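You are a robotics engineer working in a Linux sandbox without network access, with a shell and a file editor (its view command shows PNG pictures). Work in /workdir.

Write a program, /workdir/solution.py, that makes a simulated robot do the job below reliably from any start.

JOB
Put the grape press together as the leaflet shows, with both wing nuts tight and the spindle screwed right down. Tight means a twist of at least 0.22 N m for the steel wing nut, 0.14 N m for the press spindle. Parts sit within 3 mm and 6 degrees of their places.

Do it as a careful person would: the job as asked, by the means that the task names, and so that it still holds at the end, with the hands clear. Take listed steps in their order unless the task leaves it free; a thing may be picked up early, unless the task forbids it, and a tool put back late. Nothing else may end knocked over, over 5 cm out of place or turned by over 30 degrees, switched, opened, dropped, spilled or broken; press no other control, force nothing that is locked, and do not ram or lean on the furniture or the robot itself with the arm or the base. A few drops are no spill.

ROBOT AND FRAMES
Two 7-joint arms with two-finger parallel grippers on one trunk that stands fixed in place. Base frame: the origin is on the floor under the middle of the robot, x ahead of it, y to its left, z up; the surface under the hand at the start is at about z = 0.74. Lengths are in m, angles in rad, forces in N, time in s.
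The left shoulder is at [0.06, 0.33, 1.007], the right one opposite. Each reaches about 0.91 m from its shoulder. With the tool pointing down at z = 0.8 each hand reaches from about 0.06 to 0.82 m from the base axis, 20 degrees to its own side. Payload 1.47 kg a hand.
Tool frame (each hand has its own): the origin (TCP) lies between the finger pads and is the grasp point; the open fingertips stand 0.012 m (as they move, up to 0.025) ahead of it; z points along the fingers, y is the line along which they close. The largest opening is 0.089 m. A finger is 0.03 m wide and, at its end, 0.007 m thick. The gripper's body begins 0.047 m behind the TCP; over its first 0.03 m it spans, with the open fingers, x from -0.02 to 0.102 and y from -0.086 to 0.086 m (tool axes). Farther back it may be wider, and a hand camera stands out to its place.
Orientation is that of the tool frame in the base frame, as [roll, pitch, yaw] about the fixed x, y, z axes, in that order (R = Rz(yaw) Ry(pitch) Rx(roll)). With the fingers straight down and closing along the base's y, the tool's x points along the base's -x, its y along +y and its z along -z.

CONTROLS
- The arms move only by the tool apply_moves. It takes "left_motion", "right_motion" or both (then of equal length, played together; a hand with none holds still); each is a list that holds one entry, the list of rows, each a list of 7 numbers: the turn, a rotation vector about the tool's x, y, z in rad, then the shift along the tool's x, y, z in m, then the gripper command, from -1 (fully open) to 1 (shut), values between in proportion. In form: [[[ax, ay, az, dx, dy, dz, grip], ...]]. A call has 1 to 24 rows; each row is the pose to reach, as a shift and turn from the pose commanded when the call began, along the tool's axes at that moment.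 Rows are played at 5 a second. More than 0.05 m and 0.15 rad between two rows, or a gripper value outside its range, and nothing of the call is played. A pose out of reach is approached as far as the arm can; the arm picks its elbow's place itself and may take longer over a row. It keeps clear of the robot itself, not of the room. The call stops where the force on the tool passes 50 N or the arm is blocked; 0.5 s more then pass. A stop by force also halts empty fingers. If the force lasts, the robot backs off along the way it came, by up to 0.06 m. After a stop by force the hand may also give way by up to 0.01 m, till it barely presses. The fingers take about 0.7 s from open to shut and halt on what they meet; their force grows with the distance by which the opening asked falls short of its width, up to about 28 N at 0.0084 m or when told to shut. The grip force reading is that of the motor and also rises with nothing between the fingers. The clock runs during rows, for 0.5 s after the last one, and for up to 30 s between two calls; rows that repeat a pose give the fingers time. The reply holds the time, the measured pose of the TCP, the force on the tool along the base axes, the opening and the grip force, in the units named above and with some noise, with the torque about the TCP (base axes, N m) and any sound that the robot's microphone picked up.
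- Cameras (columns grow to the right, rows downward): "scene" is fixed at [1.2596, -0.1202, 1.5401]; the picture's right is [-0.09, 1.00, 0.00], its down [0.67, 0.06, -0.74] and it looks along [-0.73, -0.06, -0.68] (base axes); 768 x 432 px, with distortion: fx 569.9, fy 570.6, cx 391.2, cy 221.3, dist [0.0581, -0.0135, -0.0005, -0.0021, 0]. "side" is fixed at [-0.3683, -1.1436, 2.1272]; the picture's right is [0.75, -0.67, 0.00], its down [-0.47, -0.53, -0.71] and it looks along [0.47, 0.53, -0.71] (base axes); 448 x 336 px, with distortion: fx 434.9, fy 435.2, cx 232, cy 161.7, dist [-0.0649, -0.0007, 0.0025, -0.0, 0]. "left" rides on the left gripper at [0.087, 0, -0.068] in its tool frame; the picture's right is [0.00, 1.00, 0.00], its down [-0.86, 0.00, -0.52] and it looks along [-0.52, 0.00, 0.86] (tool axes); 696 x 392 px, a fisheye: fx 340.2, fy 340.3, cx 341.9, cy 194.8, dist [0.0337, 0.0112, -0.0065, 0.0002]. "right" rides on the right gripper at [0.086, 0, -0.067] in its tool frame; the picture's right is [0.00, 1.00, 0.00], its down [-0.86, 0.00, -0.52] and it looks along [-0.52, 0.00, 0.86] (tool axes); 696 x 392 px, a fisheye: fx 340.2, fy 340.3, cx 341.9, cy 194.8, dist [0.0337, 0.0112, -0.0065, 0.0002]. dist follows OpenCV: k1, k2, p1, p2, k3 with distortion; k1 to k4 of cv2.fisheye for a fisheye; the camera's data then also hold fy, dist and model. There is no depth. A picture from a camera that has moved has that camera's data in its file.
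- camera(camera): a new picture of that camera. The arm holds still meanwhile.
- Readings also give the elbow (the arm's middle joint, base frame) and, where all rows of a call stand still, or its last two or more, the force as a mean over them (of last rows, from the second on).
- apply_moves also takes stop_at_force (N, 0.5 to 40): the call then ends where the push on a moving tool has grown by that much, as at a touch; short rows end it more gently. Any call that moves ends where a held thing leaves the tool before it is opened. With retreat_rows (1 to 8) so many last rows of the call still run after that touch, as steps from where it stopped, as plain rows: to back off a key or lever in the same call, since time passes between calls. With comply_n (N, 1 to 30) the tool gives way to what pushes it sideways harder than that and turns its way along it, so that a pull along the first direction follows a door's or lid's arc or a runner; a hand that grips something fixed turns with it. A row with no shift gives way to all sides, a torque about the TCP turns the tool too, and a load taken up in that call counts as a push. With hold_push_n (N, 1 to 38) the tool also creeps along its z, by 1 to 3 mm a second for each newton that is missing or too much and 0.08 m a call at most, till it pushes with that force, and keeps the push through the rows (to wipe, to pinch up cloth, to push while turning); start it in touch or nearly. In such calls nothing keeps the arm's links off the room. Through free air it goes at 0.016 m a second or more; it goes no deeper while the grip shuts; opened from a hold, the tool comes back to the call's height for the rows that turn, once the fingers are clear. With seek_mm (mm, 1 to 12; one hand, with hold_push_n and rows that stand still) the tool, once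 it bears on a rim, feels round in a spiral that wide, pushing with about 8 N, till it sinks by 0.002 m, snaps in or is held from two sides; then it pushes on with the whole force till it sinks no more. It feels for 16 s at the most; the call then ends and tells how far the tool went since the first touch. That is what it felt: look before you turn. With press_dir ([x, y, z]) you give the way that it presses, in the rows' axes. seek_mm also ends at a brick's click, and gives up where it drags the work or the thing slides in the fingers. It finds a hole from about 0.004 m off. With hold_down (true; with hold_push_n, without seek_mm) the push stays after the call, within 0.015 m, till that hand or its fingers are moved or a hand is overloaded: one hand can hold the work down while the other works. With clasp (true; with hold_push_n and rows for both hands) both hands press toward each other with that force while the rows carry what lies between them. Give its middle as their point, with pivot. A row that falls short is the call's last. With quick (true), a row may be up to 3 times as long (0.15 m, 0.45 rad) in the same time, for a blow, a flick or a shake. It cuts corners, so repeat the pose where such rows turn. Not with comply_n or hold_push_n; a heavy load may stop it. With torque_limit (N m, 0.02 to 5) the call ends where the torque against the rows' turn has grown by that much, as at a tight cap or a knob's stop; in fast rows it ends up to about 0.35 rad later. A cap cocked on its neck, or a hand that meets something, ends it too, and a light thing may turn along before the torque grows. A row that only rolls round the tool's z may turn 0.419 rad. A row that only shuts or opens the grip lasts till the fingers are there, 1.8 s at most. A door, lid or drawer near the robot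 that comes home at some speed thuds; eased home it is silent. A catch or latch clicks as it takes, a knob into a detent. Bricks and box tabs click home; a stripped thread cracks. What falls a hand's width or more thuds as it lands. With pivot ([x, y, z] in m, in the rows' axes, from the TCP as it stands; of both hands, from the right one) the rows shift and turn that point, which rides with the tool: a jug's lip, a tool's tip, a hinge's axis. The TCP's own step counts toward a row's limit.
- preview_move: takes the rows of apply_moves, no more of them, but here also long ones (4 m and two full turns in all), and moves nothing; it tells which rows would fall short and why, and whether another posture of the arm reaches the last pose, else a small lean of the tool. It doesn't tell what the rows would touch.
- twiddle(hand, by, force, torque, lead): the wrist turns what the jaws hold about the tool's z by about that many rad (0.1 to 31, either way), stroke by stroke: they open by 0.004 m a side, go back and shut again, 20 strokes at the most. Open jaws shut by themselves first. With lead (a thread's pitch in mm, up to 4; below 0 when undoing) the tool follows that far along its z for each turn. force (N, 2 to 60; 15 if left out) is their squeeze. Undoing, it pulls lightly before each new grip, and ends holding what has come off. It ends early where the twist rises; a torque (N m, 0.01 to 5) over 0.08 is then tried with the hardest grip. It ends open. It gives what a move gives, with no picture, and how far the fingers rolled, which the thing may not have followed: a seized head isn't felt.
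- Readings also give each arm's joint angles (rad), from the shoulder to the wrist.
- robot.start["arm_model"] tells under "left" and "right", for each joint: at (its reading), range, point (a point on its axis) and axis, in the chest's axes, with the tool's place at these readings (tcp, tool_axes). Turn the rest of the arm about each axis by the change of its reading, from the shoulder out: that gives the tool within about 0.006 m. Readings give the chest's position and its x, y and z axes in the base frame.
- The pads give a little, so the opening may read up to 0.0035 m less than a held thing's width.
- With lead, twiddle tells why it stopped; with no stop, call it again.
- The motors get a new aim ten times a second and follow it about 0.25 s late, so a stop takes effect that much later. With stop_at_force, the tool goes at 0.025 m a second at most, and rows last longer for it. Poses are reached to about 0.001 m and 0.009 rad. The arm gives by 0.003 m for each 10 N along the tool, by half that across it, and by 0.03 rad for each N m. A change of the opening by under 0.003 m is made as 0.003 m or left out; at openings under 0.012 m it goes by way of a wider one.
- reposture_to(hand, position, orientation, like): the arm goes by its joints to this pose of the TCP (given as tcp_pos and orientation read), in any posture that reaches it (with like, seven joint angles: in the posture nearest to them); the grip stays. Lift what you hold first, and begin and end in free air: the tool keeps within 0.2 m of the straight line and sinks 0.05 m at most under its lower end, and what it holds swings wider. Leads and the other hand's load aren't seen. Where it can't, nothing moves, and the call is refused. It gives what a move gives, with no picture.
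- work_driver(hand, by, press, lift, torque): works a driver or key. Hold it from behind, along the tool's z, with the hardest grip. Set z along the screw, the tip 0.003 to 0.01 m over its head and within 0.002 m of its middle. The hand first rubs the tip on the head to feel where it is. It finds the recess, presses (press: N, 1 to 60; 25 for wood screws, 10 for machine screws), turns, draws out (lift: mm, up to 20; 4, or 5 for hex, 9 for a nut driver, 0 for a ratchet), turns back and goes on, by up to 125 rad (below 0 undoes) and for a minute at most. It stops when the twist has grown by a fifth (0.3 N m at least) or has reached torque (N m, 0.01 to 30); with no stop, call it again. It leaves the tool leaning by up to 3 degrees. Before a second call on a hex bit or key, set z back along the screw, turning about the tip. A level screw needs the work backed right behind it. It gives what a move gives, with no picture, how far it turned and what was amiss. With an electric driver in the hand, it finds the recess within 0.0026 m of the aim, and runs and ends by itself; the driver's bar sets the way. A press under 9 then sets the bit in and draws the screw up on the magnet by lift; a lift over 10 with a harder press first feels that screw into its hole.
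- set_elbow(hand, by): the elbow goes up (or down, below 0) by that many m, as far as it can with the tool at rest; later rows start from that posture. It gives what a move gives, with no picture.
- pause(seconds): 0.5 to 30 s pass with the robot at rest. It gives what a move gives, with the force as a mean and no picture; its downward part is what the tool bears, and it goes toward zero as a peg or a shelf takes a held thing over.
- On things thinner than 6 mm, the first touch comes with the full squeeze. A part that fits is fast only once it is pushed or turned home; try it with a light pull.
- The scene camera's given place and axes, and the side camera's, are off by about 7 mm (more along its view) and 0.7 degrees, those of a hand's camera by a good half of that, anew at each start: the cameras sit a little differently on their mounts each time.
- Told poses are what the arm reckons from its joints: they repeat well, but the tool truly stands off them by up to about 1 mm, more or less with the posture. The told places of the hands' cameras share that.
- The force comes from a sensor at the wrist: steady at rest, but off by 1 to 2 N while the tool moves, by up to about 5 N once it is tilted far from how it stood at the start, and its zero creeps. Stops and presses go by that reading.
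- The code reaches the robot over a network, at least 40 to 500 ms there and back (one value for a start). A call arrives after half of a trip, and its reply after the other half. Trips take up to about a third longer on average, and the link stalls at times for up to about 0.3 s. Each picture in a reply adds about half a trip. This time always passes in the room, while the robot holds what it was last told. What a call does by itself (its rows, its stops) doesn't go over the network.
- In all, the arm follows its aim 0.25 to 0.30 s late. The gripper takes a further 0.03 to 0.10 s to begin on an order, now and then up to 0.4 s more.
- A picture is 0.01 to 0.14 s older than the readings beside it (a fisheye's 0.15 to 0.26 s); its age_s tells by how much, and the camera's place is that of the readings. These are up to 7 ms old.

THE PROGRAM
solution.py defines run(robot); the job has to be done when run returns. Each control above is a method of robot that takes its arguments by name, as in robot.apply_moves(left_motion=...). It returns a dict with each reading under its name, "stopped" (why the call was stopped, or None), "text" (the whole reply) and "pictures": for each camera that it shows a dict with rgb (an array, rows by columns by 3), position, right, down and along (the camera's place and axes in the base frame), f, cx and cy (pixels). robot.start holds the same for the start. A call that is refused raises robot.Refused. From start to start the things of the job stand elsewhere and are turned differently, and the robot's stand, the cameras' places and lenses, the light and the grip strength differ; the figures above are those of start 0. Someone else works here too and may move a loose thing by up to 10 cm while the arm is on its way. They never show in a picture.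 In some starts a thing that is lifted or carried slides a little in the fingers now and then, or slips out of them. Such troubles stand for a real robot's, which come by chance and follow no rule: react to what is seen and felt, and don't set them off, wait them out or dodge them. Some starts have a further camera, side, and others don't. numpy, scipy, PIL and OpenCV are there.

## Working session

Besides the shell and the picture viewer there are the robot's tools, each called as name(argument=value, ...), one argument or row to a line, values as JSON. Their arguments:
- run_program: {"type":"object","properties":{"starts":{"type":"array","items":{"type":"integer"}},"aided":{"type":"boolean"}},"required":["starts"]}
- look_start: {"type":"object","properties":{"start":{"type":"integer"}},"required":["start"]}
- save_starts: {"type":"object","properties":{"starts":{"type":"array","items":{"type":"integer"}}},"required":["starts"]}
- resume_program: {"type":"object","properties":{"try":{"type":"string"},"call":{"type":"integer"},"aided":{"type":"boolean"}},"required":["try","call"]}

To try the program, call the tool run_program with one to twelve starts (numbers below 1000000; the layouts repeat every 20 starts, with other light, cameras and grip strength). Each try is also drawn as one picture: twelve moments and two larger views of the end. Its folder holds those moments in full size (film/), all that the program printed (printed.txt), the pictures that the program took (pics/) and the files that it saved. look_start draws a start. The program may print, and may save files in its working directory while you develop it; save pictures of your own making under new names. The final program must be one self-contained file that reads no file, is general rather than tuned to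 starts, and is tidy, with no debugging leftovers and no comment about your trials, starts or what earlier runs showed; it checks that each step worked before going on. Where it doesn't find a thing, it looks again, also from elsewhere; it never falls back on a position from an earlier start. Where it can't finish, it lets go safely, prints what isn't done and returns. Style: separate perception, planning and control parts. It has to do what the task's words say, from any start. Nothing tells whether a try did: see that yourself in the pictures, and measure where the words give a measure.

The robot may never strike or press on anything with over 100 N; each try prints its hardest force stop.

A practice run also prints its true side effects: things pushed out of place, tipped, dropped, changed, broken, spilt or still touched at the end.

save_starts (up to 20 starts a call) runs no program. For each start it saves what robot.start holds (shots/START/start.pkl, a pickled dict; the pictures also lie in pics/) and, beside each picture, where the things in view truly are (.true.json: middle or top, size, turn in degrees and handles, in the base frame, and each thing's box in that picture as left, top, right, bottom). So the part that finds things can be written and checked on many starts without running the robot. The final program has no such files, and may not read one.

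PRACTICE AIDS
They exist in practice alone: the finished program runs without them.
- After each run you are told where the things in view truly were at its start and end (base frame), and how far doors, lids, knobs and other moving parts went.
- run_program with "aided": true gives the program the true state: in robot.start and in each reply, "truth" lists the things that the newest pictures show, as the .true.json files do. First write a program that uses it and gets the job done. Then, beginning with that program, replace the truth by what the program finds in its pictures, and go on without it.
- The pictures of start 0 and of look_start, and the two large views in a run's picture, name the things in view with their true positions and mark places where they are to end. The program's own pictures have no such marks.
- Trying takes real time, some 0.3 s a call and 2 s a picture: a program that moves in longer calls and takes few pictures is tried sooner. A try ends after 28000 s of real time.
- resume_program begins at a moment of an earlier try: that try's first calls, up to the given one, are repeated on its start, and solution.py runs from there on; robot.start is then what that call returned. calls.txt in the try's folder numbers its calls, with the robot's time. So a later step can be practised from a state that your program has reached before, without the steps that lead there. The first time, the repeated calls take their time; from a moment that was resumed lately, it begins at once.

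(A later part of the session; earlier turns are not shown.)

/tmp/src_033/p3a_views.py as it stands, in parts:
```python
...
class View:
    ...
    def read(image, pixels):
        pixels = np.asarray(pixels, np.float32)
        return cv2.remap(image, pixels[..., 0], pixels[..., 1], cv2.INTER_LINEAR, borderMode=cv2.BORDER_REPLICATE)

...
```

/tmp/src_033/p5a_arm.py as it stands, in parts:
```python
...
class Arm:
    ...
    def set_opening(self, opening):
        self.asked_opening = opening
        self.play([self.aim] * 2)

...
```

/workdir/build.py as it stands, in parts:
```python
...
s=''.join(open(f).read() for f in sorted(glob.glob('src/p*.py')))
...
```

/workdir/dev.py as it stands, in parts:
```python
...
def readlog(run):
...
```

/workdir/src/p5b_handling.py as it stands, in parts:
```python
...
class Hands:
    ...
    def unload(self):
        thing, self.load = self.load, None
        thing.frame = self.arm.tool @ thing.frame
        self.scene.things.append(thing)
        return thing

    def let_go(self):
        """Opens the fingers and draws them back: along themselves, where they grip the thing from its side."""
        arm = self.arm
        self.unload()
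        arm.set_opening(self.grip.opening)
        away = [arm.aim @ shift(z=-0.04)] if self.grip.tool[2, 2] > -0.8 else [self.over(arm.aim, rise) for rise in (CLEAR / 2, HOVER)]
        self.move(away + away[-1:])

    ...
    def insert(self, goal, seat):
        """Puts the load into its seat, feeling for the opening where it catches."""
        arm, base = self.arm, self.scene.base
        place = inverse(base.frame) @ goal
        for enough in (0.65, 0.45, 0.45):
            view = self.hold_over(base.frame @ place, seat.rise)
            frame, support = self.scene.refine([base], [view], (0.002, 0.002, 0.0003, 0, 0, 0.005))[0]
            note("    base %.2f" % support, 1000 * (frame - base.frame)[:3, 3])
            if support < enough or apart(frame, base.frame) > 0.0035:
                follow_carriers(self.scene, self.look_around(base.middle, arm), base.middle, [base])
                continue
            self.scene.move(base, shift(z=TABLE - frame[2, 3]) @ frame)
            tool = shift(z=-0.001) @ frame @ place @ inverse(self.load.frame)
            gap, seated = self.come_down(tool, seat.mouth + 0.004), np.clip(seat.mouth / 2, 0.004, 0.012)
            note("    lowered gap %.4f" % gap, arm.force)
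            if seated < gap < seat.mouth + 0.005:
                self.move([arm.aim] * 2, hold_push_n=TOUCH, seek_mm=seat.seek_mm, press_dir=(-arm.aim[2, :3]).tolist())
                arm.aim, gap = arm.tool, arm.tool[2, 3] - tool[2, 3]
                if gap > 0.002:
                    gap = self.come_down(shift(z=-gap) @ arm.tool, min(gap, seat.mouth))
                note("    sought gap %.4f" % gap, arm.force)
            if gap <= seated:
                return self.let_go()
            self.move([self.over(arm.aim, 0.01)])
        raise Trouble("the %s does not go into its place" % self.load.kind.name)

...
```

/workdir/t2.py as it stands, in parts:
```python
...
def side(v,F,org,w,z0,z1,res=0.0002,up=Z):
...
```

```bash
cd /workdir; for f in runs/028_*/notes.txt runs/030_*/notes.txt runs/032_*/notes.txt; do echo "== $f"; awk '/take spindle/{buf=""} {buf=buf"\n"$0} END{print buf}' $f | grep -v "stroke\|twist\|torque against\|in hand\|base 0\|pinch\|take spindle" | head -12 | cut -c1-150; done | grep -v '^$' | head -150
```

```text
== runs/028_start100/notes.txt
    lowered gap 0.0009 [ 1.1 -0.7  1.9]
    seated? 0.63 [-0.405  0.917 11.882] [ 0.012 -0.008  2.367]
    seated? 0.56 [0.471 0.566 8.88 ] [ 0.001  0.    -0.   ]
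  [625] apply_moves stopped in row 20 (right hand): the torque grew by the amount asked; t 
    seated? 0.67 [-0.472  0.776 -3.772] [ 0.001 -0.005  0.086]
END cpu 234 s, rss 704 MB
== runs/028_start101/notes.txt
    re-park left [-0.6    0.34   1.124  1.592 -0.305  1.41  -1.019]
  stock rack of staves 0.57 [0.583 0.163 0.74 ] 1.59 [-0.  0.  1.]
  stock rack of staves 0.53 [ 0.575 -0.385  0.74 ] 1.61 [0. 0. 1.]
  stock hoop 0.73 [0.729 0.133 0.74 ] 0.17 [ 0. -0.  1.]
  stock plate 0.65 [0.707 0.339 0.74 ] 0.09 [0. 0. 1.]
  stock yoke 0.64 [ 0.475 -0.02   0.74 ] 1.49 [-0.  0.  1.]
  stock stand 0.56 [ 0.687 -0.456  0.74 ] 1.36 [-0. -0.  1.]
  stock leaflet 0.30 [ 0.84  -0.005  0.74 ] -0.02 [-0. -0.  1.]
  stock collar 0.67 [ 0.696 -0.588  0.74 ] 0.13 [ 0. -0.  1.]
  stock collar 0.62 [ 0.819 -0.308  0.74 ] 0.13 [ 0. -0.  1.]
  stock spindle 0.42 [ 0.767 -0.356  0.745] -0.95 [0.275 0.956 0.101]
== runs/028_start102/notes.txt
    lowered gap 0.0004 [-1.1 -0.3 -1.3]
    seated? 0.53 [ 0.016  0.772 13.137] [ 0.008 -0.007  2.099]
    seated? 0.44 [-0.353 -0.289  9.934] [-0.    -0.002  0.219]
TROUBLE the fingers have no hold of the spindle call 673
  located spindle 0.51 [ 0.625 -0.207  0.855] up [-0.012  0.066  0.998] was [ 0.624 -0.2    0.855] t 1776.4
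    seated? 0.50 [-0.083 -0.35  11.45 ] [-0.008 -0.001  0.069]
    seated? 0.67 [-0.576  0.428  8.281] [ 0.002 -0.005  0.04 ]
  [741] apply_moves stopped in row 17 (right hand): the torque grew by the amount asked; t 
    seated? 0.63 [-0.482 -0.242 -3.093] [-0.001 -0.005  0.163]
END cpu 324 s, rss 763 MB
== runs/028_start103/notes.txt
  [544] apply_moves stopped in row 22 (right hand): the force on the tool changed by as mu 
    lowered gap 0.0014 [ 0.5  0.8 -2.3]
    seated? 0.55 [ 0.853 -0.599 12.835] [-0.007  0.007  2.068]
    seated? 0.52 [-0.176  0.135 11.981] [-0.002  0.005  3.111]
  [632] apply_moves stopped in row 17 (right hand): the torque grew by the amount asked; t 
    seated? 0.66 [-0.238 -0.432 -3.551] [ 0.005 -0.003  0.146]
END cpu 206 s, rss 756 MB
== runs/028_start104/notes.txt
    lowered gap 0.0013 [0.4 0.9 1. ]
    seated? 0.51 [ 0.744 -0.016 12.685] [-0.01   0.006  1.991]
    seated? 0.52 [-0.171  0.175 10.262] [-0.001  0.003  3.078]
  [622] apply_moves stopped in row 17 (right hand): the torque grew by the amount asked; t 
    seated? 0.65 [-0.32  -0.332 -1.555] [ 0.001 -0.006  0.22 ]
END cpu 216 s, rss 721 MB
== runs/028_start105/notes.txt
    lowered gap -0.0002 [ 0.4  0.6 -0.6]
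    seated? 0.60 [ 0.413  0.632 12.493] [ 0.006 -0.006  2.174]
    seated? 0.52 [ 0.123  0.28  10.628] [-0.001  0.006  3.034]
  [686] apply_moves stopped in row 18 (right hand): the torque grew by the amount asked; t 
    seated? 0.67 [-0.171 -0.67  -4.486] [ 0.004 -0.002  0.225]
END cpu 250 s, rss 761 MB
== runs/028_start106/notes.txt
    lowered gap -0.0007 [-1.3 -0.7 -0.9]
  [568] apply_moves stopped in row 3 (left hand): the force on the tool passed its limit a 
    seated? 0.53 [ 0.073  0.871 11.307] [ 0.008 -0.002  2.164]
    seated? 0.45 [ 0.981 -0.049  7.926] [-0.001 -0.001  0.152]
  [632] apply_moves stopped in row 19 (right hand): the torque grew by the amount asked; t 
    seated? 0.57 [-0.332 -0.353 -2.159] [ 0.002 -0.002  0.159]
END cpu 226 s, rss 695 MB
== runs/028_start107/notes.txt
    re-park left [-0.597  0.335  1.119  1.595 -0.304  1.408 -1.023]
== runs/030_start21/notes.txt
    lowered gap 0.0012 [ 0.7 -0.1 -0.6]
    seated? 0.57 [ 0.883 -0.328 12.431] [-0.003  0.004  2.095]
    seated? 0.48 [-0.57  -0.222 11.82 ] [-0.     0.005  2.982]
    seated? 0.53 [-0.169 -0.128 11.988] [ 0.004  0.004 -0.041]
    seated? 0.54 [ 0.141 -0.303 12.833] [-0.001  0.003 -0.012]
  [763] apply_moves stopped in row 18 (right hand): the torque grew by the amount asked; t 
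    seated? 0.59 [-0.578 -0.85  -2.339] [-0.001 -0.005  0.135]
END cpu 337 s, rss 856 MB
== runs/030_start22/notes.txt
    lowered gap 0.0011 [0.7 0.2 2.6]
    seated? 0.59 [ 0.92   0.353 12.891] [ 0.002 -0.002  2.329]
    seated? 0.49 [-0.333 -0.067 13.821] [-0.002 -0.001  0.37 ]
    seated? 0.60 [ 0.21  -0.612 11.05 ] [0.003 0.003 0.187]
    seated? 0.51 [-0.032 -0.286 10.932] [-0.001  0.001  0.227]
  [727] apply_moves stopped in row 16 (right hand): the torque grew by the amount asked; t 
    seated? 0.50 [ 0.032 -0.843  3.034] [-0.003 -0.002  0.241]
END cpu 314 s, rss 565 MB
== runs/030_start29/notes.txt
  [578] apply_moves stopped in row 22 (right hand): the force on the tool changed by as mu 
    lowered gap 0.0039 [ 0.6 -1.6  0.7]
    seated? 0.55 [ 0.015 -0.766 12.632] [-0.007  0.006  2.122]
    seated? 0.47 [0.283 0.578 9.243] [-0.006 -0.     3.024]
    seated? 0.57 [-0.64   0.098  7.221] [-0.007  0.007  3.028]
  [643] apply_moves stopped in row 20 (right hand): the torque grew by the amount asked; t 
    seated? 0.58 [-0.216  0.779 -3.645] [-0.003  0.004  3.044]
END cpu 256 s, rss 589 MB
== runs/030_start33/notes.txt
    lowered gap 0.0010 [-0.1  1.1  0. ]
    seated? 0.57 [-0.526 -0.578 13.104] [ 0.002 -0.003  2.338]
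    re-park right [-2.044 -0.461  2.049  1.866  1.211  1.34   1.133]
    seated? 0.50 [-0.097 -0.122 10.319] [-0.004 -0.004 -3.098]
    seated? 0.70 [-0.767 -0.232  7.826] [ 0.002 -0.004  0.05 ]
  [679] apply_moves stopped in row 19 (right hand): the torque grew by the amount asked; t 
    seated? 0.64 [-0.687  0.099 -3.36 ] [ 0.003 -0.005  0.194]
END cpu 272 s, rss 549 MB
== runs/030_start34/notes.txt
    lowered gap 0.0013 [-2.8 -0.4  0.8]
    seated? 0.55 [ 0.377  0.234 13.427] [-0.004  0.003  2.033]
    seated? 0.51 [-0.207  0.697 11.532] [-0.004  0.008  2.997]
    seated? 0.56 [-0.382 -0.193  8.194] [-0.002 -0.004 -0.019]
    seated? 0.56 [-0.171 -0.322  2.343] [-0.002  0.     0.003]
  [650] apply_moves stopped in row 16 (right hand): the torque grew by the amount asked; t 
    seated? 0.58 [-0.32  -0.193 -3.962] [ 0.002 -0.003  0.08 ]
END cpu 239 s, rss 548 MB
== runs/030_start35/notes.txt
    lowered gap 0.0007 [0.3 0.8 1. ]
    seated? 0.60 [ 0.413  0.429 13.163] [0.    0.001 2.187]
    seated? 0.48 [-0.33  -0.045  8.879] [0.003 0.003 3.04 ]
    seated? 0.55 [-0.137  0.186 12.236] [-0.001  0.001 -0.001]
  [684] apply_moves stopped in row 18 (right hand): the torque grew by the amount asked; t 
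    seated? 0.59 [-0.249  0.608 -0.165] [-0.004  0.001  0.148]
END cpu 280 s, rss 601 MB
== runs/032_start43/notes.txt
PLAN {'stave': 6, 'collar': True, 'yoke': 2, 'seek': False}
    re-park left [-0.613  0.339  1.136  1.6   -0.309  1.401 -1.019]
  stock rack of staves 0.58 [ 0.424 -0.486  0.74 ] 1.59 [-0.  0.  1.]
  stock rack of staves 0.52 [0.447 0.034 0.74 ] 1.57 [0. 0. 1.]
  stock hoop 0.65 [0.661 0.138 0.74 ] -0.00 [0. 0. 1.]
  stock plate 0.60 [0.5  0.22 0.74] 0.17 [-0.  0.  1.]
  stock yoke 0.72 [ 0.367 -0.198  0.74 ] 1.59 [0. 0. 1.]
  stock stand 0.59 [ 0.493 -0.617  0.74 ] 0.23 [0. 0. 1.]
  stock leaflet 0.29 [ 0.684 -0.194  0.74 ] 0.06 [-0.  0.  1.]
  stock collar 0.70 [ 0.627 -0.395  0.74 ] 0.13 [-0.  0.  1.]
  stock collar 0.69 [ 0.333 -0.503  0.74 ] 0.13 [ 0. -0.  1.]
== runs/032_start45/notes.txt
PLAN {'stave': 7, 'collar': True, 'yoke': 2, 'seek': False}
    re-park left [-0.597  0.328  1.114  1.599 -0.297  1.4   -1.026]
  stock rack of staves 0.54 [ 0.503 -0.332  0.74 ] 1.64 [0. 0. 1.]
  stock rack of staves 0.51 [0.468 0.178 0.74 ] 1.57 [0. 0. 1.]
  stock hoop 0.68 [0.66  0.208 0.74 ] 0.09 [-0.  0.  1.]
  stock plate 0.43 [0.859 0.232 0.74 ] -0.00 [0. 0. 1.]
  stock yoke 0.66 [ 0.448 -0.082  0.74 ] 1.45 [0. 0. 1.]
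  stock stand 0.58 [ 0.646 -0.42   0.74 ] -0.00 [0. 0. 1.]
  stock leaflet 0.30 [ 0.793 -0.057  0.74 ] -0.15 [-0. -0.  1.]
  stock collar 0.72 [ 0.802 -0.456  0.74 ] 0.13 [ 0. -0.  1.]
  stock collar 0.64 [ 0.603 -0.32   0.74 ] 0.13 [-0. -0.  1.]
== runs/032_start48/notes.txt
PLAN {'stave': 11, 'collar': True, 'yoke': 2, 'seek': False}
    re-park left [-0.602  0.332  1.121  1.6   -0.3    1.403 -1.019]
  stock rack of staves 0.55 [ 0.392 -0.394  0.74 ] 1.60 [-0.  0.  1.]
  stock rack of staves 0.51 [0.368 0.074 0.74 ] 1.49 [-0.  0.  1.]
  stock hoop 0.68 [0.527 0.077 0.74 ] 0.17 [-0. -0.  1.]
  stock plate 0.59 [0.434 0.308 0.74 ] 0.17 [-0.  0.  1.]
  stock yoke 0.69 [ 0.283 -0.198  0.74 ] 1.56 [-0.  0.  1.]
  stock stand 0.58 [ 0.495 -0.522  0.74 ] -0.00 [ 0. -0.  1.]
  stock leaflet 0.29 [ 0.682 -0.103  0.74 ] 0.15 [-0.  0.  1.]
  stock collar 0.71 [ 0.678 -0.41   0.74 ] -0.00 [0. 0. 1.]
```

```bash
cd /workdir; grep -B2 "passed its limit" runs/02[4-9]_*/notes.txt runs/03[0-3]_*/notes.txt | cut -c1-170 | tail -30; cat devtail.py | head -60; python3 - <<'E'
exec(open('dev.py').read())
L=readlog('runs/028_start106')
for e in L[563:571]:
    print(type(e), (e if not isinstance(e,(tuple,list)) else [str(x)[:700] for x in e]) if not isinstance(e,dict) else {k:str(v)[:500] for k,v in e.items()})
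    print()
E
```

```text
runs/028_start106/notes.txt-    base 0.88 [-0.972 -0.238 -0.01 ]
runs/028_start106/notes.txt-    lowered gap -0.0007 [-1.3 -0.7 -0.9]
runs/028_start106/notes.txt:  [568] apply_moves stopped in row 3 (left hand): the force on the tool passed its limit a 
--
runs/029_start136/notes.txt-  carrier base 0.49 [0.764 0.866 0.   ]
runs/029_start136/notes.txt-  located spindle 0.54 [0.51  0.027 0.75 ] up [0. 1. 0.] was [0.522 0.029 0.743] t 2240.9
runs/029_start136/notes.txt:  [843] apply_moves stopped in row 23 (right hand): the force on the tool passed its limit 


# ---- dev only ----
import pickle as _pickle, time as _time, base64 as _b64, zlib as _zlib
np.set_printoptions(precision=3, suppress=True, linewidth=160)
STATE = None
_log = open('notes.txt', 'w')
def note(*w): print(*w, file=_log); _log.flush()
class Logged:
    def __init__(s, robot):
        s.r = robot; s.Refused = robot.Refused; s.start = dict(robot.start); s.f = open('log.pkl', 'wb'); s.n = 0; s.t0 = _time.time()
        if STATE:
            s.n = STATE['call']
            for k, v in STATE['start'].items(): s.start.setdefault(k, v)
        s.dump('start', {}, s.start)
    def dump(s, name, kw, rep):
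        rep = dict(rep)
        rep['pictures'] = {c: {k: v for k, v in p.items() if k != 'rgb'} for c, p in rep.get('pictures', {}).items()}
        rep['real'] = _time.time() - s.t0; rep['call'] = s.n
        _pickle.dump((name, kw, rep), s.f); s.f.flush()
    def __getattr__(s, name):
        def call(**kw):
            s.n += 1
            try: rep = getattr(s.r, name)(**kw)
            except s.Refused as e:
                s.dump(name, kw, {'refused': str(e)}); note('REFUSED', name, e); raise
            s.dump(name, kw, rep)
            odd = {k: v for k, v in rep.items() if k not in s.start and not any(w in k for w in ('joints allow', 'mean force', 'stops so far', 'taken', 'truth', 'every row', 'stopped in'))}
            if odd or rep.get('stopped'): note('  [%d] %s %s %s' % (s.n, name, (rep.get('stopped') or '')[:70], odd or ''))
            return rep
        return call
_KINDS = {k.name: k for k in list(globals().values()) if isinstance(k, Kind)}
_states = open('states.pkl', 'wb')
def _plain(x):
    if isinstance(x, np.ndarray): return ('nd', x.tolist())
    if isinstance(x, (list, tuple)): return [_plain(v) for v in x]
    if isinstance(x, dict): return {k: _plain(v) for k, v in x.items()}
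    return x.item() if isinstance(x, np.generic) else x
def _unplain(x):
    if isinstance(x, tuple): return np.array(x[1])
    if isinstance(x, list): return [_unplain(v) for v in x]
    if isinstance(x, dict): return {k: _unplain(v) for k, v in x.items()}
    return x
def snapshot(job):
    h = job.hands; r = h.arms[0].robot; T = h.scene.things
    _pickle.dump(_plain(dict(call=r.n, start={k: v for k, v in r.start.items() if k != 'pictures' and k != 'truth'}, ground=h.scene.ground,
        things=[(t.kind.name, t.frame, t.fitted) for t in T], close=[t.seen_close for t in T], busy=h.arm.side, failures=h.planner.spent,
        seats=[[T.index(s.thing) if s.thing in T else -1, s.tight, s.done, s.height, s.started] for st in job.steps for s in st],
        arms=[dict(error=a.mount.error, pairs=a.pairs, bias=a.bias, asked=a.asked_opening, aim=a.aim) for a in h.arms])), _states); _states.flush()
def restore(job):
    h = job.hands; S = _unplain(STATE); h.scene.things = []; h.scene.ground = S['ground'].astype(np.float32); h.planner.spent = S['failures']
    for (n, f, done), c in zip(S['things'], S['close']): t = Thing(_KINDS[n], f); t.fitted = done; t.seen_close = c; h.scene.things.append(t)
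    for s, (i, s.tight, s.done, s.height, s.started) in zip([s for st in job.steps for s in st], S['seats']): s.thing = h.scene.things[i] if i >= 0 else None
    for a, d in zip(h.arms, S['arms']):
        a.mount.error, a.pairs, a.bias, a.asked_opening, a.aim = d['error'], d['pairs'], d['bias'], d['asked'], d['aim']; a.tool = pose(a.bias) @ a.reading
        if a.side == S['busy']: h.arm = a
    for a in h.arms:
        if np.linalg.norm((a.aim - a.tool)[:3, 3]) > 0.004: print('DIVERGED', a.side, (a.aim - a.tool)[:3, 3]); a.aim = a.tool
import atexit as _atexit, resource as _res
_finish = Job.finish
<class 'tuple'> ['apply_moves', "{'left_motion': [[[0.0, 0.0, 0.0, 0.021035851344001988, 0.0, -0.01847952808469555, 1.0]]]}", '{\'stopped\': None, \'text\': "time: 1259.4\\nleft_tcp_pos: [0.4116, -0.1861, 0.7966]\\nleft_orientation: [-3.136, -0.85, 0.808]\\nleft_wrist_force: [2.3, -1.9, -0.8]\\nleft_ft_torque: [0.16, 0.25, 0.33]\\nleft_width: 0.0196\\nleft_grip_force: 27.7\\nleft_joint angles: [-1.403, -1.408, 1.991, 1.009, 0.342, 1.443, 1.798]\\nleft_elbow: [0.058, 0.0332, 1.033]\\nright_tcp_pos: [0.4004, -0.5501, 1.0797]\\nright_orientation: [-3.138, -0.003, 0.003]\\nright_wrist_force: [-0.3, -0.4, -1.7]\\nright_ft_torque: [0.04, -0.04, 0.02]\\nright_width: 0.0884\\nright_grip_force: 0.1\\nright_joint angles: [-0.538, -0.25, -0.033, 1.977, -0.003, 1.412, -0.574]\\nright_elbow: [0.041, -0.3211, 1.3039]\\nleft joints allow a turn about ']

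<class 'tuple'> ['apply_moves', "{'left_motion': [[[-3.766474539582057e-17, -1.1309351028067846e-12, -4.715309441306446e-16, 0.0, 0.0, 0.0, 1.0], [-4.7288566418413914e-17, -1.1310058180059131e-12, -4.4255578682982687e-16, 0.0, 0.0, 0.0, 1.0], [-0.03086585992598147, -0.10651301250368339, -0.0736239221253266, 0.035636946128241975, 0.0009590694117835308, -0.008322744726831255, 1.0], [-0.05605483380146003, -0.21470249462954827, -0.14712083635326806, 0.07127389225648395, 0.001918138823567117, -0.016645489453662565, 1.0], [-0.07553585094306274, -0.3244801228914656, -0.22013068774751057, 0.10691083838472593, 0.002877208235350648, -0.02496823418049382, 1.0], [-0.08927240239071256, -0.43575809318125136, -0.292288512558259, 0.1425403", '{\'stopped\': None, \'text\': "time: 1264.0\\nleft_tcp_pos: [0.5756, -0.0328, 0.9864]\\nleft_orientation: [-3.14, 0.714, 1.569]\\nleft_wrist_force: [-1.7, -0.7, -1.1]\\nleft_mean force: [-1.55, -0.7, -1.16]\\nleft_ft_torque: [0.12, -0.18, 0.15]\\nleft_width: 0.0196\\nleft_grip_force: 27.5\\nleft_joint angles: [-1.916, -0.546, 2.112, 1.684, 1.258, 1.248, 1.372]\\nleft_elbow: [0.1619, 0.18, 1.243]\\nright_tcp_pos: [0.4003, -0.5501, 1.0797]\\nright_orientation: [-3.138, -0.003, 0.003]\\nright_wrist_force: [-0.1, -0.5, -1.9]\\nright_mean force: [-0.18, -0.49, -1.88]\\nright_ft_torque: [0.06, -0.02, 0.02]\\nright_width: 0.0884\\nright_grip_force: 0.0\\nright_joint angles: [-0.538, -0.25, -0.035, 1.977, -0.003, 1.412,']

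<class 'tuple'> ['camera', "{'camera': 'left'}", "{'stopped': None, 'text': 'taken', 'taken': '', 'pictures': {'left': {'position': array([0.5765, 0.0771, 0.981 ]), 'right': array([ 1.    , -0.0022,  0.0002]), 'down': array([-0.0009, -0.3062,  0.952 ]), 'along': array([-0.0021, -0.952 , -0.3062]), 'f': 340.2, 'cx': 341.9, 'cy': 194.8, 'fy': 340.3, 'dist': array([ 0.0337,  0.0112, -0.0065,  0.0002]), 'model': 'fisheye', 'age_s': 0.195, 'file': 'runs/028_start106/pics/616_left.png'}}, 'real': 2256.25096988678, 'call': 565}"]

<class 'tuple'> ['apply_moves', "{'left_motion': [[[-0.0006651150289142741, 0.04506413536706984, -0.026244535945057025, 0.004817334668863471, -0.0009834427785226918, 0.004917603872382492, 1.0], [-0.0006651150289142776, 0.04506413536706984, -0.026244535945057035, 0.006394321620917687, -0.0009849484058902513, 0.006726777685518548, 1.0], [-0.0006651150289142776, 0.04506413536706984, -0.026244535945057035, 0.007971308572971902, -0.000986454033257922, 0.008535951498654604, 1.0], [-0.0006651150289142776, 0.04506413536706984, -0.026244535945057035, 0.009548295525026118, -0.0009879596606255925, 0.01034512531179066, 1.0], [-0.0006651150289142776, 0.04506413536706984, -0.026244535945057035, 0.011125282477080334, -0.000989465287993152", '{\'stopped\': None, \'text\': "time: 1271.1\\nleft_tcp_pos: [0.5748, -0.0321, 0.9312]\\nleft_orientation: [-3.122, 0.67, 1.608]\\nleft_wrist_force: [-1.3, -0.7, -0.9]\\nleft_ft_torque: [0.14, -0.15, 0.11]\\nleft_width: 0.0196\\nleft_grip_force: 27.5\\nleft_joint angles: [-1.925, -0.609, 2.159, 1.733, 1.297, 1.178, 1.339]\\nleft_elbow: [0.1679, 0.1649, 1.2309]\\nright_tcp_pos: [0.4004, -0.5501, 1.0797]\\nright_orientation: [-3.138, -0.003, 0.003]\\nright_wrist_force: [-0.4, -0.4, -2.0]\\nright_ft_torque: [0.05, -0.06, 0.02]\\nright_width: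 0.0884\\nright_grip_force: 0.0\\nright_joint angles: [-0.538, -0.25, -0.035, 1.977, -0.003, 1.412, -0.574]\\nright_elbow: [0.041, -0.3211, 1.3039]\\nleft joints allow a turn abo']

<class 'tuple'> ['apply_moves', "{'left_motion': [[[0.0, 0.0, 0.0, 0.0, 0.0, 0.0, 0.34684684684684697], [0.0, 0.0, 0.0, 0.0, 0.0, 0.0, 0.34684684684684697]]]}", '{\'stopped\': None, \'text\': "time: 1272.4\\nleft_tcp_pos: [0.5745, -0.0314, 0.93]\\nleft_orientation: [-3.123, 0.668, 1.606]\\nleft_wrist_force: [-2.2, 1.1, -3.4]\\nleft_mean force: [-1.87, 0.23, -2.12]\\nleft_ft_torque: [0.15, -0.19, 0.12]\\nleft_width: 0.0288\\nleft_grip_force: 0.1\\nleft_joint angles: [-1.925, -0.611, 2.159, 1.735, 1.297, 1.178, 1.337]\\nleft_elbow: [0.1681, 0.1649, 1.23]\\nright_tcp_pos: [0.4004, -0.55, 1.0797]\\nright_orientation: [-3.138, -0.003, 0.003]\\nright_wrist_force: [-0.4, -0.4, -2.0]\\nright_mean force: [-0.38, -0.42, -1.92]\\nright_ft_torque: [0.04, -0.05, 0.02]\\nright_width: 0.0884\\nright_grip_force: 0.1\\nright_joint angles: [-0.538, -0.25, -0.035, 1.977, -0.003, 1.412, -0.']

<class 'tuple'> ['apply_moves', "{'left_motion': [[[0.0, 0.0, 0.0, -0.0087115378922068, -0.00021914334273143155, -0.010957238874277131, 0.34684684684684697], [0.0, 0.0, 0.0, -0.031112635329309968, -0.0007826547954692398, -0.039132995979561436, 0.34684684684684697], [0.0, 0.0, 0.0, -0.031112635329309968, -0.0007826547954692398, -0.039132995979561436, 0.34684684684684697]]]}", '{\'stopped\': \'stopped in row 3 (left hand): the force on the tool passed its limit at 50 N (the readings are from after the stop); the commanded pose is now the measured one\', \'text\': "time: 1274.0\\nleft_tcp_pos: [0.5722, -0.0221, 0.9433]\\nleft_orientation: [-3.097, 0.633, 1.637]\\nleft_wrist_force: [-1.5, 5.8, -2.3]\\nleft_ft_torque: [0.22, -0.18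, 0.16]\\nleft_width: 0.0288\\nleft_grip_force: 0.1\\nleft_joint angles: [-1.901, -0.597, 2.112, 1.724, 1.243, 1.213, 1.396]\\nleft_elbow: [0.1627, 0.167, 1.2339]\\nright_tcp_pos: [0.4004, -0.5498, 1.0798]\\nright_orientation: [-3.138, -0.003, 0.003]\\nright_wrist_force: [-0.3, -0.4, -1.9]\\nright_ft_torque: [0.05, -0.04, 0.02]\\nright_width: 0.0884\\nright_grip']

<class 'tuple'> ['camera', "{'camera': 'left'}", "{'stopped': None, 'text': 'taken', 'taken': '', 'pictures': {'left': {'position': array([0.5686, 0.0879, 0.9464]), 'right': array([ 0.9986,  0.0382, -0.035 ]), 'down': array([ 0.0469, -0.3785,  0.9244]), 'along': array([ 0.0221, -0.9248, -0.3798]), 'f': 340.2, 'cx': 341.9, 'cy': 194.8, 'fy': 340.3, 'dist': array([ 0.0337,  0.0112, -0.0065,  0.0002]), 'model': 'fisheye', 'age_s': 0.2, 'file': 'runs/028_start106/pics/620_left.png'}}, 'real': 2278.242452144623, 'call': 569}"]

<class 'tuple'> ['apply_moves', "{'left_motion': [[[-3.117226086874614e-14, 5.352010053959747e-13, 6.179158951078831e-16, -0.018673558708221516, -0.001087485062363891, -0.02517666575268951, 0.34684684684684697], [-6.234086232130913e-14, 1.0703302536325769e-12, 1.2391112679365277e-15, -0.03734711741644292, -0.002174970124727782, -0.05035333150537891, 0.34684684684684697], [-6.234207632270092e-14, 1.0703255171919096e-12, 1.2407071479794755e-15, -0.03734711741644292, -0.002174970124727782, -0.05035333150537891, 0.34684684684684697], [-0.00728362018475198, 0.1275880529011131, 0.0022884977124275436, -0.04612694076011803, -0.0026862774167993875, -0.062190747240926325, 0.34684684684684697], [-0.01427485718742566, 0.255192796165063", '{\'stopped\': None, \'text\': "time: 1277.3\\nleft_tcp_pos: [0.5706, -0.0245, 1.0776]\\nleft_orientation: [-3.136, 0.0, 1.602]\\nleft_wrist_force: [-0.1, -0.4, 0.2]\\nleft_mean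 force: [-0.43, -0.51, 0.42]\\nleft_ft_torque: [0.07, -0.01, -0.01]\\nleft_width: 0.0288\\nleft_grip_force: 0.0\\nleft_joint angles: [-2.077, -0.827, 2.012, 0.813, 0.756, 1.813, 1.925]\\nleft_elbow: [0.2139, 0.1508, 1.189]\\nright_tcp_pos: [0.4003, -0.5501, 1.0797]\\nright_orientation: [-3.138, -0.003, 0.003]\\nright_wrist_force: [-0.3, -0.5, -1.9]\\nright_mean force: [-0.35, -0.45, -1.81]\\nright_ft_torque: [0.06, -0.05, 0.02]\\nright_width: 0.0884\\nright_grip_force: 0.1\\nright_joint angles: [-0.538, -0.25, -0.035, 1.977, -0.003, 1.412,']
```

```bash
cd /workdir; python3 - <<'E'
p='src/p5b_handling.py'; s=open(p).read()
a='''    def let_go(self):
        """Opens the fingers and draws them back: along themselves, where they grip the thing from its side."""
        arm = self.arm
        self.unload()
        arm.set_opening(self.grip.opening)
'''
b='''    def let_go(self, opening=0.0):
        """Opens the fingers at least so far and draws them back: along themselves, where they grip the thing from its side."""
        arm = self.arm
        self.unload()
        arm.set_opening(max(opening, self.grip.opening))
'''
assert a in s; s=s.replace(a,b)
a='''            if gap <= seated:
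                return self.let_go()
'''
b='''            if gap <= seated:
                return self.let_go(seat.thread.opening if seat.thread else 0.0)
'''
assert a in s; s=s.replace(a,b)
open(p,'w').write(s)
E
python3 build.py dev; timeout 500 python3 dry.py 12 2>&1 | tail -6
```

```text
2412 lines
    restore(job) if STATE else job.survey()
                               ~~~~~~~~~~^^
  File "/workdir/dry.py", line 24, in survey
    for k,fr in pickle.load(open(f'/workdir/v/scene{n}.pkl','rb')):
                            ~~~~^^^^^^^^^^^^^^^^^^^^^^^^^^^^^^^^^
FileNotFoundError: [Errno 2] No such file or directory: '/workdir/v/scene12.pkl'
```

```bash
cd /workdir; timeout 500 python3 dry.py 5 2>&1 | tail -6
```

```text
The wing nut is tightened to 0.34 N m.
The wing nut is tightened to 0.34 N m.
The spindle is tightened to 0.22 N m.
The press is put together.
sim 769.699999999999 cpu 50.31545805931091
```

run_program(
  starts=[218,219,222,226,232,237],
  aided=false,
)

```text
start 218: the program ran to its end; ended at 1461 s after 647 calls; force stops 0; side effects: none; picture: runs/038_start218/film.png
truly, at the start (base frame, m): oak stave middle [0.468, 0.283, 0.796], turned -105.0 degrees; oak stave middle [0.455, 0.236, 0.796], turned -105.0 degrees; oak stave middle [0.443, 0.19, 0.796], turned -105.0 degrees; oak stave middle [0.526, 0.267, 0.796], turned -105.0 degrees; oak stave middle [0.513, 0.221, 0.796], turned -105.0 degrees; oak stave middle [0.501, 0.175, 0.796], turned -105.0 degrees; oak stave middle [0.517, -0.189, 0.796], turned -101.0 degrees; oak stave middle [0.508, -0.236, 0.796], turned -101.0 degrees; oak stave middle [0.499, -0.283, 0.796], turned -101.0 degrees; oak stave middle [0.576, -0.2, 0.796], turned -101.0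 degrees; oak stave middle [0.567, -0.247, 0.796], turned -101.0 degrees; oak stave middle [0.558, -0.294, 0.796], turned -101.0 degrees; pressing plate middle [0.645, 0.485, 0.773], turned 59.0 degrees; basket hoop middle [0.682, 0.246, 0.748], turned -87.0 degrees; press yoke middle [0.437, -0.008, 0.751], turned -87.0 degrees; brass collar middle [0.752, -0.342, 0.755], turned 91.0 degrees
truly, at the end (base frame, m): oak stave middle [0.666, 0.041, 0.812], turned 135.0 degrees; oak stave middle [0.64, -0.056, 0.812], turned -164.0 degrees; oak stave middle [0.681, -0.015, 0.812], turned -105.0 degrees; oak stave middle [0.64, 0.056, 0.812], turned 165.0 degrees; oak stave middle [0.61, -0.056, 0.812], turned 165.0 degrees; oak stave middle [0.666, -0.041, 0.812], turned -135.0 degrees; oak stave middle [0.681, 0.014, 0.812], turned -75.0 degrees; oak stave middle [0.61, 0.056, 0.812], turned 14.0 degrees; oak stave middle [0.569, -0.015, 0.812], turned -74.0 degrees; oak stave middle [0.584, 0.041, 0.812], turned -136.0 degrees; oak stave middle [0.569, 0.015, 0.812], turned -105.0 degrees; oak stave middle [0.583, -0.041, 0.812], turned -45.0 degrees; pressing plate middle [0.625, 0.0, 0.803], turned 16.0 degrees; basket hoop middle [0.625, -0.001, 0.849], turned -118.0 degrees; press yoke middle [0.625, -0.001, 0.891], turned -90.0 degrees; brass collar middle [0.625, 0.107, 0.865], turned 135.0 degrees
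The wing nut is tightened to 0.44 N m.
The wing nut is tightened to 0.38 N m.
The spindle is tightened to 0.21 N m.
The press is put together.

start 219: the program ran to its end; ended at 1635 s after 648 calls; force stops 0; side effects: none; picture: runs/038_start219/film.png
truly, at the start (base frame, m): oak stave middle [0.413, 0.252, 0.796], turned -92.0 degrees; oak stave middle [0.411, 0.204, 0.796], turned -92.0 degrees; oak stave middle [0.409, 0.156, 0.796], turned -92.0 degrees; oak stave middle [0.473, 0.25, 0.796], turned -92.0 degrees; oak stave middle [0.471, 0.202, 0.796], turned -92.0 degrees; oak stave middle [0.469, 0.154, 0.796], turned -92.0 degrees; oak stave middle [0.505, -0.24, 0.796], turned -94.0 degrees; oak stave middle [0.501, -0.288, 0.796], turned -94.0 degrees; oak stave middle [0.497, -0.336, 0.796], turned -94.0 degrees; oak stave middle [0.564, -0.244, 0.796], turned -94.0 degrees; oak stave middle [0.561, -0.292, 0.796], turned -94.0 degrees; oak stave middle [0.557, -0.34, 0.796], turned -94.0 degrees; pressing plate middle [0.676, 0.424, 0.773], turned -45.0 degrees; basket hoop middle [0.624, 0.184, 0.748], turned -99.0 degrees; press yoke middle [0.397, -0.078, 0.751], turned -95.0 degrees; brass collar middle [0.717, -0.07, 0.755], turned 136.0 degrees
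truly, at the end (base frame, m): oak stave middle [0.631, -0.065, 0.812], turned -105.0 degrees; oak stave middle [0.591, 0.006, 0.812], turned -15.0 degrees; oak stave middle [0.631, -0.035, 0.812], turned -75.0 degrees; oak stave middle [0.56, 0.006, 0.812], turned -165.0 degrees; oak stave middle [0.616, -0.091, 0.812], turned -134.0 degrees; oak stave middle [0.616, -0.009, 0.812], turned -44.0 degrees; oak stave middle [0.59, -0.106, 0.812], turned -165.0 degrees; oak stave middle [0.534, -0.009, 0.812], turned -135.0 degrees; oak stave middle [0.519, -0.035, 0.812], turned -105.0 degrees; oak stave middle [0.519, -0.065, 0.812], turned 105.0 degrees; oak stave middle [0.56, -0.106, 0.812], turned 165.0 degrees; oak stave middle [0.534, -0.091, 0.812], turned 135.0 degrees; pressing plate middle [0.576, -0.05, 0.803], turned -81.0 degrees; basket hoop middle [0.575, -0.051, 0.849], turned -87.0 degrees; press yoke middle [0.575, -0.051, 0.891], turned -90.0 degrees; brass collar middle [0.576, -0.156, 0.865], turned -179.0 degrees
The wing nut is tightened to 0.39 N m.
The wing nut is tightened to 0.40 N m.
The spindle is tightened to 0.22 N m.
The press is put together.

start 222: the program ran to its end; ended at 1667 s after 732 calls; force stops 0; side effects: none; picture: runs/038_start222/film.png
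truly, at the start (base frame, m): oak stave middle [0.488, 0.067, 0.796], turned -90.0 degrees; oak stave middle [0.488, 0.019, 0.796], turned -90.0 degrees; oak stave middle [0.488, -0.029, 0.796], turned -90.0 degrees; oak stave middle [0.548, 0.066, 0.796], turned -90.0 degrees; oak stave middle [0.548, 0.018, 0.796], turned -90.0 degrees; oak stave middle [0.548, -0.03, 0.796], turned -90.0 degrees; oak stave middle [0.465, -0.423, 0.796], turned -87.0 degrees; oak stave middle [0.468, -0.471, 0.796], turned -87.0 degrees; oak stave middle [0.471, -0.519, 0.796], turned -87.0 degrees; oak stave middle [0.525, -0.419, 0.796], turned -87.0 degrees; oak stave middle [0.528, -0.467, 0.796], turned -87.0 degrees; oak stave middle [0.531, -0.515, 0.796], turned -87.0 degrees; pressing plate middle [0.532, 0.209, 0.773], turned 55.0 degrees; basket hoop middle [0.692, 0.051, 0.748], turned -87.0 degrees; press yoke middle [0.456, -0.235, 0.751], turned -87.0 degrees; brass collar middle [0.6, -0.352, 0.755], turned -141.0 degrees
truly, at the end (base frame, m): oak stave middle [0.681, -0.185, 0.812], turned 105.0 degrees; oak stave middle [0.681, -0.215, 0.812], turned -104.0 degrees; oak stave middle [0.64, -0.144, 0.812], turned 165.0 degrees; oak stave middle [0.666, -0.159, 0.812], turned 136.0 degrees; oak stave middle [0.666, -0.241, 0.812], turned -135.0 degrees; oak stave middle [0.64, -0.256, 0.812], turned -164.0 degrees; oak stave middle [0.569, -0.185, 0.812], turned 75.0 degrees; oak stave middle [0.584, -0.159, 0.812], turned 45.0 degrees; oak stave middle [0.61, -0.144, 0.812], turned 15.0 degrees; oak stave middle [0.569, -0.215, 0.812], turned -75.0 degrees; oak stave middle [0.584, -0.241, 0.812], turned -45.0 degrees; oak stave middle [0.61, -0.256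, 0.812], turned -15.0 degrees; pressing plate middle [0.624, -0.2, 0.803], turned 16.0 degrees; basket hoop middle [0.625, -0.2, 0.849], turned -22.0 degrees; press yoke middle [0.625, -0.2, 0.891], turned -90.0 degrees; brass collar middle [0.624, -0.306, 0.865], turned -14.0 degrees
Trouble: the wing nut slipped out of the fingers
Trouble: the fingers did not get hold of the wing nut
The wing nut is tightened to 0.38 N m.
Trouble: the fingers did not get hold of the wing nut
The wing nut is tightened to 0.35 N m.
The spindle is tightened to 0.23 N m.
The press is put together.

start 226: the program ran to its end; ended at 1485 s after 691 calls; force stops 0; side effects: none; picture: runs/038_start226/film.png
truly, at the start (base frame, m): oak stave middle [0.387, 0.264, 0.796], turned -86.0 degrees; oak stave middle [0.39, 0.216, 0.796], turned -86.0 degrees; oak stave middle [0.394, 0.168, 0.796], turned -86.0 degrees; oak stave middle [0.446, 0.268, 0.796], turned -86.0 degrees; oak stave middle [0.45, 0.22, 0.796], turned -86.0 degrees; oak stave middle [0.454, 0.172, 0.796], turned -86.0 degrees; oak stave middle [0.473, -0.299, 0.796], turned -78.0 degrees; oak stave middle [0.483, -0.346, 0.796], turned -78.0 degrees; oak stave middle [0.494, -0.393, 0.796], turned -78.0 degrees; oak stave middle [0.532, -0.286, 0.796], turned -78.0 degrees; oak stave middle [0.542, -0.333, 0.796], turned -78.0 degrees; oak stave middle [0.552, -0.38, 0.796], turned -78.0 degrees; pressing plate middle [0.757, 0.348, 0.773], turned 80.0 degrees; basket hoop middle [0.608, 0.176, 0.748], turned -92.0 degrees; press yoke middle [0.399, -0.025, 0.751], turned -90.0 degrees; brass collar middle [0.625, -0.287, 0.755], turned -172.0 degrees
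truly, at the end (base frame, m): oak stave middle [0.631, -0.065, 0.812], turned -105.0 degrees; oak stave middle [0.59, 0.006, 0.812], turned 165.0 degrees; oak stave middle [0.631, -0.035, 0.812], turned -74.0 degrees; oak stave middle [0.56, 0.006, 0.812], turned -164.0 degrees; oak stave middle [0.616, -0.091, 0.812], turned -136.0 degrees; oak stave middle [0.616, -0.009, 0.812], turned -45.0 degrees; oak stave middle [0.534, -0.091, 0.812], turned -45.0 degrees; oak stave middle [0.519, -0.035, 0.812], turned 76.0 degrees; oak stave middle [0.59, -0.106, 0.812], turned 15.0 degrees; oak stave middle [0.519, -0.065, 0.812], turned 105.0 degrees; oak stave middle [0.56, -0.106, 0.812], turned -14.0 degrees; oak stave middle [0.534, -0.009, 0.812], turned 45.0 degrees; pressing plate middle [0.575, -0.05, 0.803], turned 41.0 degrees; basket hoop middle [0.576, -0.051, 0.849], turned -144.0 degrees; press yoke middle [0.575, -0.051, 0.891], turned -90.0 degrees; brass collar middle [0.574, -0.157, 0.865], turned -151.0 degrees
Trouble: the fingers did not get hold of the hoop
Trouble: the yoke slipped out of the fingers
The wing nut is tightened to 0.35 N m.
Trouble: the wing nut slipped out of the fingers
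The wing nut is tightened to 0.38 N m.
The spindle is tightened to 0.22 N m.
The press is put together.

start 232: the program ran to its end; ended at 1422 s after 668 calls; force stops 0; side effects: none; picture: runs/038_start232/film.png
truly, at the start (base frame, m): oak stave middle [0.399, 0.269, 0.796], turned -88.0 degrees; oak stave middle [0.4, 0.221, 0.796], turned -88.0 degrees; oak stave middle [0.402, 0.173, 0.796], turned -88.0 degrees; oak stave middle [0.458, 0.271, 0.796], turned -88.0 degrees; oak stave middle [0.46, 0.223, 0.796], turned -88.0 degrees; oak stave middle [0.462, 0.175, 0.796], turned -88.0 degrees; oak stave middle [0.373, -0.26, 0.796], turned -105.0 degrees; oak stave middle [0.36, -0.307, 0.796], turned -105.0 degrees; oak stave middle [0.348, -0.353, 0.796], turned -105.0 degrees; oak stave middle [0.431, -0.276, 0.796], turned -105.0 degrees; oak stave middle [0.418, -0.322, 0.796], turned -105.0 degrees; oak stave middle [0.406, -0.369, 0.796], turned -105.0 degrees; pressing plate middle [0.516, 0.376, 0.773], turned -73.0 degrees; basket hoop middle [0.583, 0.189, 0.748], turned 9.0 degrees; press yoke middle [0.364, -0.018, 0.751], turned -92.0 degrees; brass collar middle [0.353, -0.178, 0.755], turned 10.0 degrees
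truly, at the end (base frame, m): oak stave middle [0.51, 0.006, 0.812], turned -165.0 degrees; oak stave middle [0.581, -0.065, 0.812], turned -105.0 degrees; oak stave middle [0.581, -0.035, 0.812], turned -75.0 degrees; oak stave middle [0.51, -0.106, 0.812], turned 165.0 degrees; oak stave middle [0.566, -0.091, 0.812], turned -135.0 degrees; oak stave middle [0.54, 0.006, 0.812], turned -15.0 degrees; oak stave middle [0.566, -0.009, 0.812], turned -46.0 degrees; oak stave middle [0.484, -0.009, 0.812], turned -134.0 degrees; oak stave middle [0.469, -0.065, 0.812], turned -74.0 degrees; oak stave middle [0.54, -0.106, 0.812], turned -165.0 degrees; oak stave middle [0.469, -0.035, 0.812], turned -104.0 degrees; oak stave middle [0.484, -0.091, 0.812], turned -45.0 degrees; pressing plate middle [0.525, -0.05, 0.803], turned -124.0 degrees; basket hoop middle [0.526, -0.051, 0.849], turned -28.0 degrees; press yoke middle [0.525, -0.051, 0.891], turned -90.0 degrees; brass collar middle [0.525, 0.056, 0.865], turned 31.0 degrees
The wing nut is tightened to 0.38 N m.
The wing nut is tightened to 0.36 N m.
The spindle is tightened to 0.20 N m.
The press is put together.

start 237: the program ran to its end; ended at 1390 s after 652 calls; force stops 0; side effects: none; picture: runs/038_start237/film.png
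truly, at the start (base frame, m): oak stave middle [0.377, 0.176, 0.796], turned -106.0 degrees; oak stave middle [0.364, 0.13, 0.796], turned -106.0 degrees; oak stave middle [0.351, 0.084, 0.796], turned -106.0 degrees; oak stave middle [0.435, 0.16, 0.796], turned -106.0 degrees; oak stave middle [0.422, 0.114, 0.796], turned -106.0 degrees; oak stave middle [0.408, 0.068, 0.796], turned -106.0 degrees; oak stave middle [0.47, -0.269, 0.796], turned -91.0 degrees; oak stave middle [0.469, -0.317, 0.796], turned -91.0 degrees; oak stave middle [0.469, -0.365, 0.796], turned -91.0 degrees; oak stave middle [0.53, -0.27, 0.796], turned -91.0 degrees; oak stave middle [0.529, -0.318, 0.796], turned -91.0 degrees; oak stave middle [0.529, -0.366, 0.796], turned -91.0 degrees; pressing plate middle [0.477, 0.388, 0.773], turned -6.0 degrees; basket hoop middle [0.558, 0.169, 0.748], turned -92.0 degrees; press yoke middle [0.342, -0.128, 0.751], turned -77.0 degrees; brass collar middle [0.38, -0.325, 0.755], turned 4.0 degrees
truly, at the end (base frame, m): oak stave middle [0.581, -0.115, 0.812], turned -104.0 degrees; oak stave middle [0.539, -0.044, 0.812], turned 165.0 degrees; oak stave middle [0.581, -0.085, 0.812], turned -75.0 degrees; oak stave middle [0.566, -0.141, 0.812], turned -135.0 degrees; oak stave middle [0.54, -0.156, 0.812], turned -165.0 degrees; oak stave middle [0.566, -0.059, 0.812], turned -45.0 degrees; oak stave middle [0.51, -0.044, 0.812], turned -165.0 degrees; oak stave middle [0.469, -0.085, 0.812], turned -104.0 degrees; oak stave middle [0.484, -0.059, 0.812], turned 45.0 degrees; oak stave middle [0.469, -0.115, 0.812], turned 106.0 degrees; oak stave middle [0.484, -0.141, 0.812], turned -45.0 degrees; oak stave middle [0.51, -0.156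, 0.812], turned -15.0 degrees; pressing plate middle [0.525, -0.1, 0.803], turned -64.0 degrees; basket hoop middle [0.525, -0.1, 0.849], turned -110.0 degrees; press yoke middle [0.525, -0.101, 0.891], turned -90.0 degrees; brass collar middle [0.524, -0.207, 0.865], turned 9.0 degrees
The wing nut is tightened to 0.47 N m.
The wing nut is tightened to 0.42 N m.
The spindle is tightened to 0.20 N m.
The press is put together.
```

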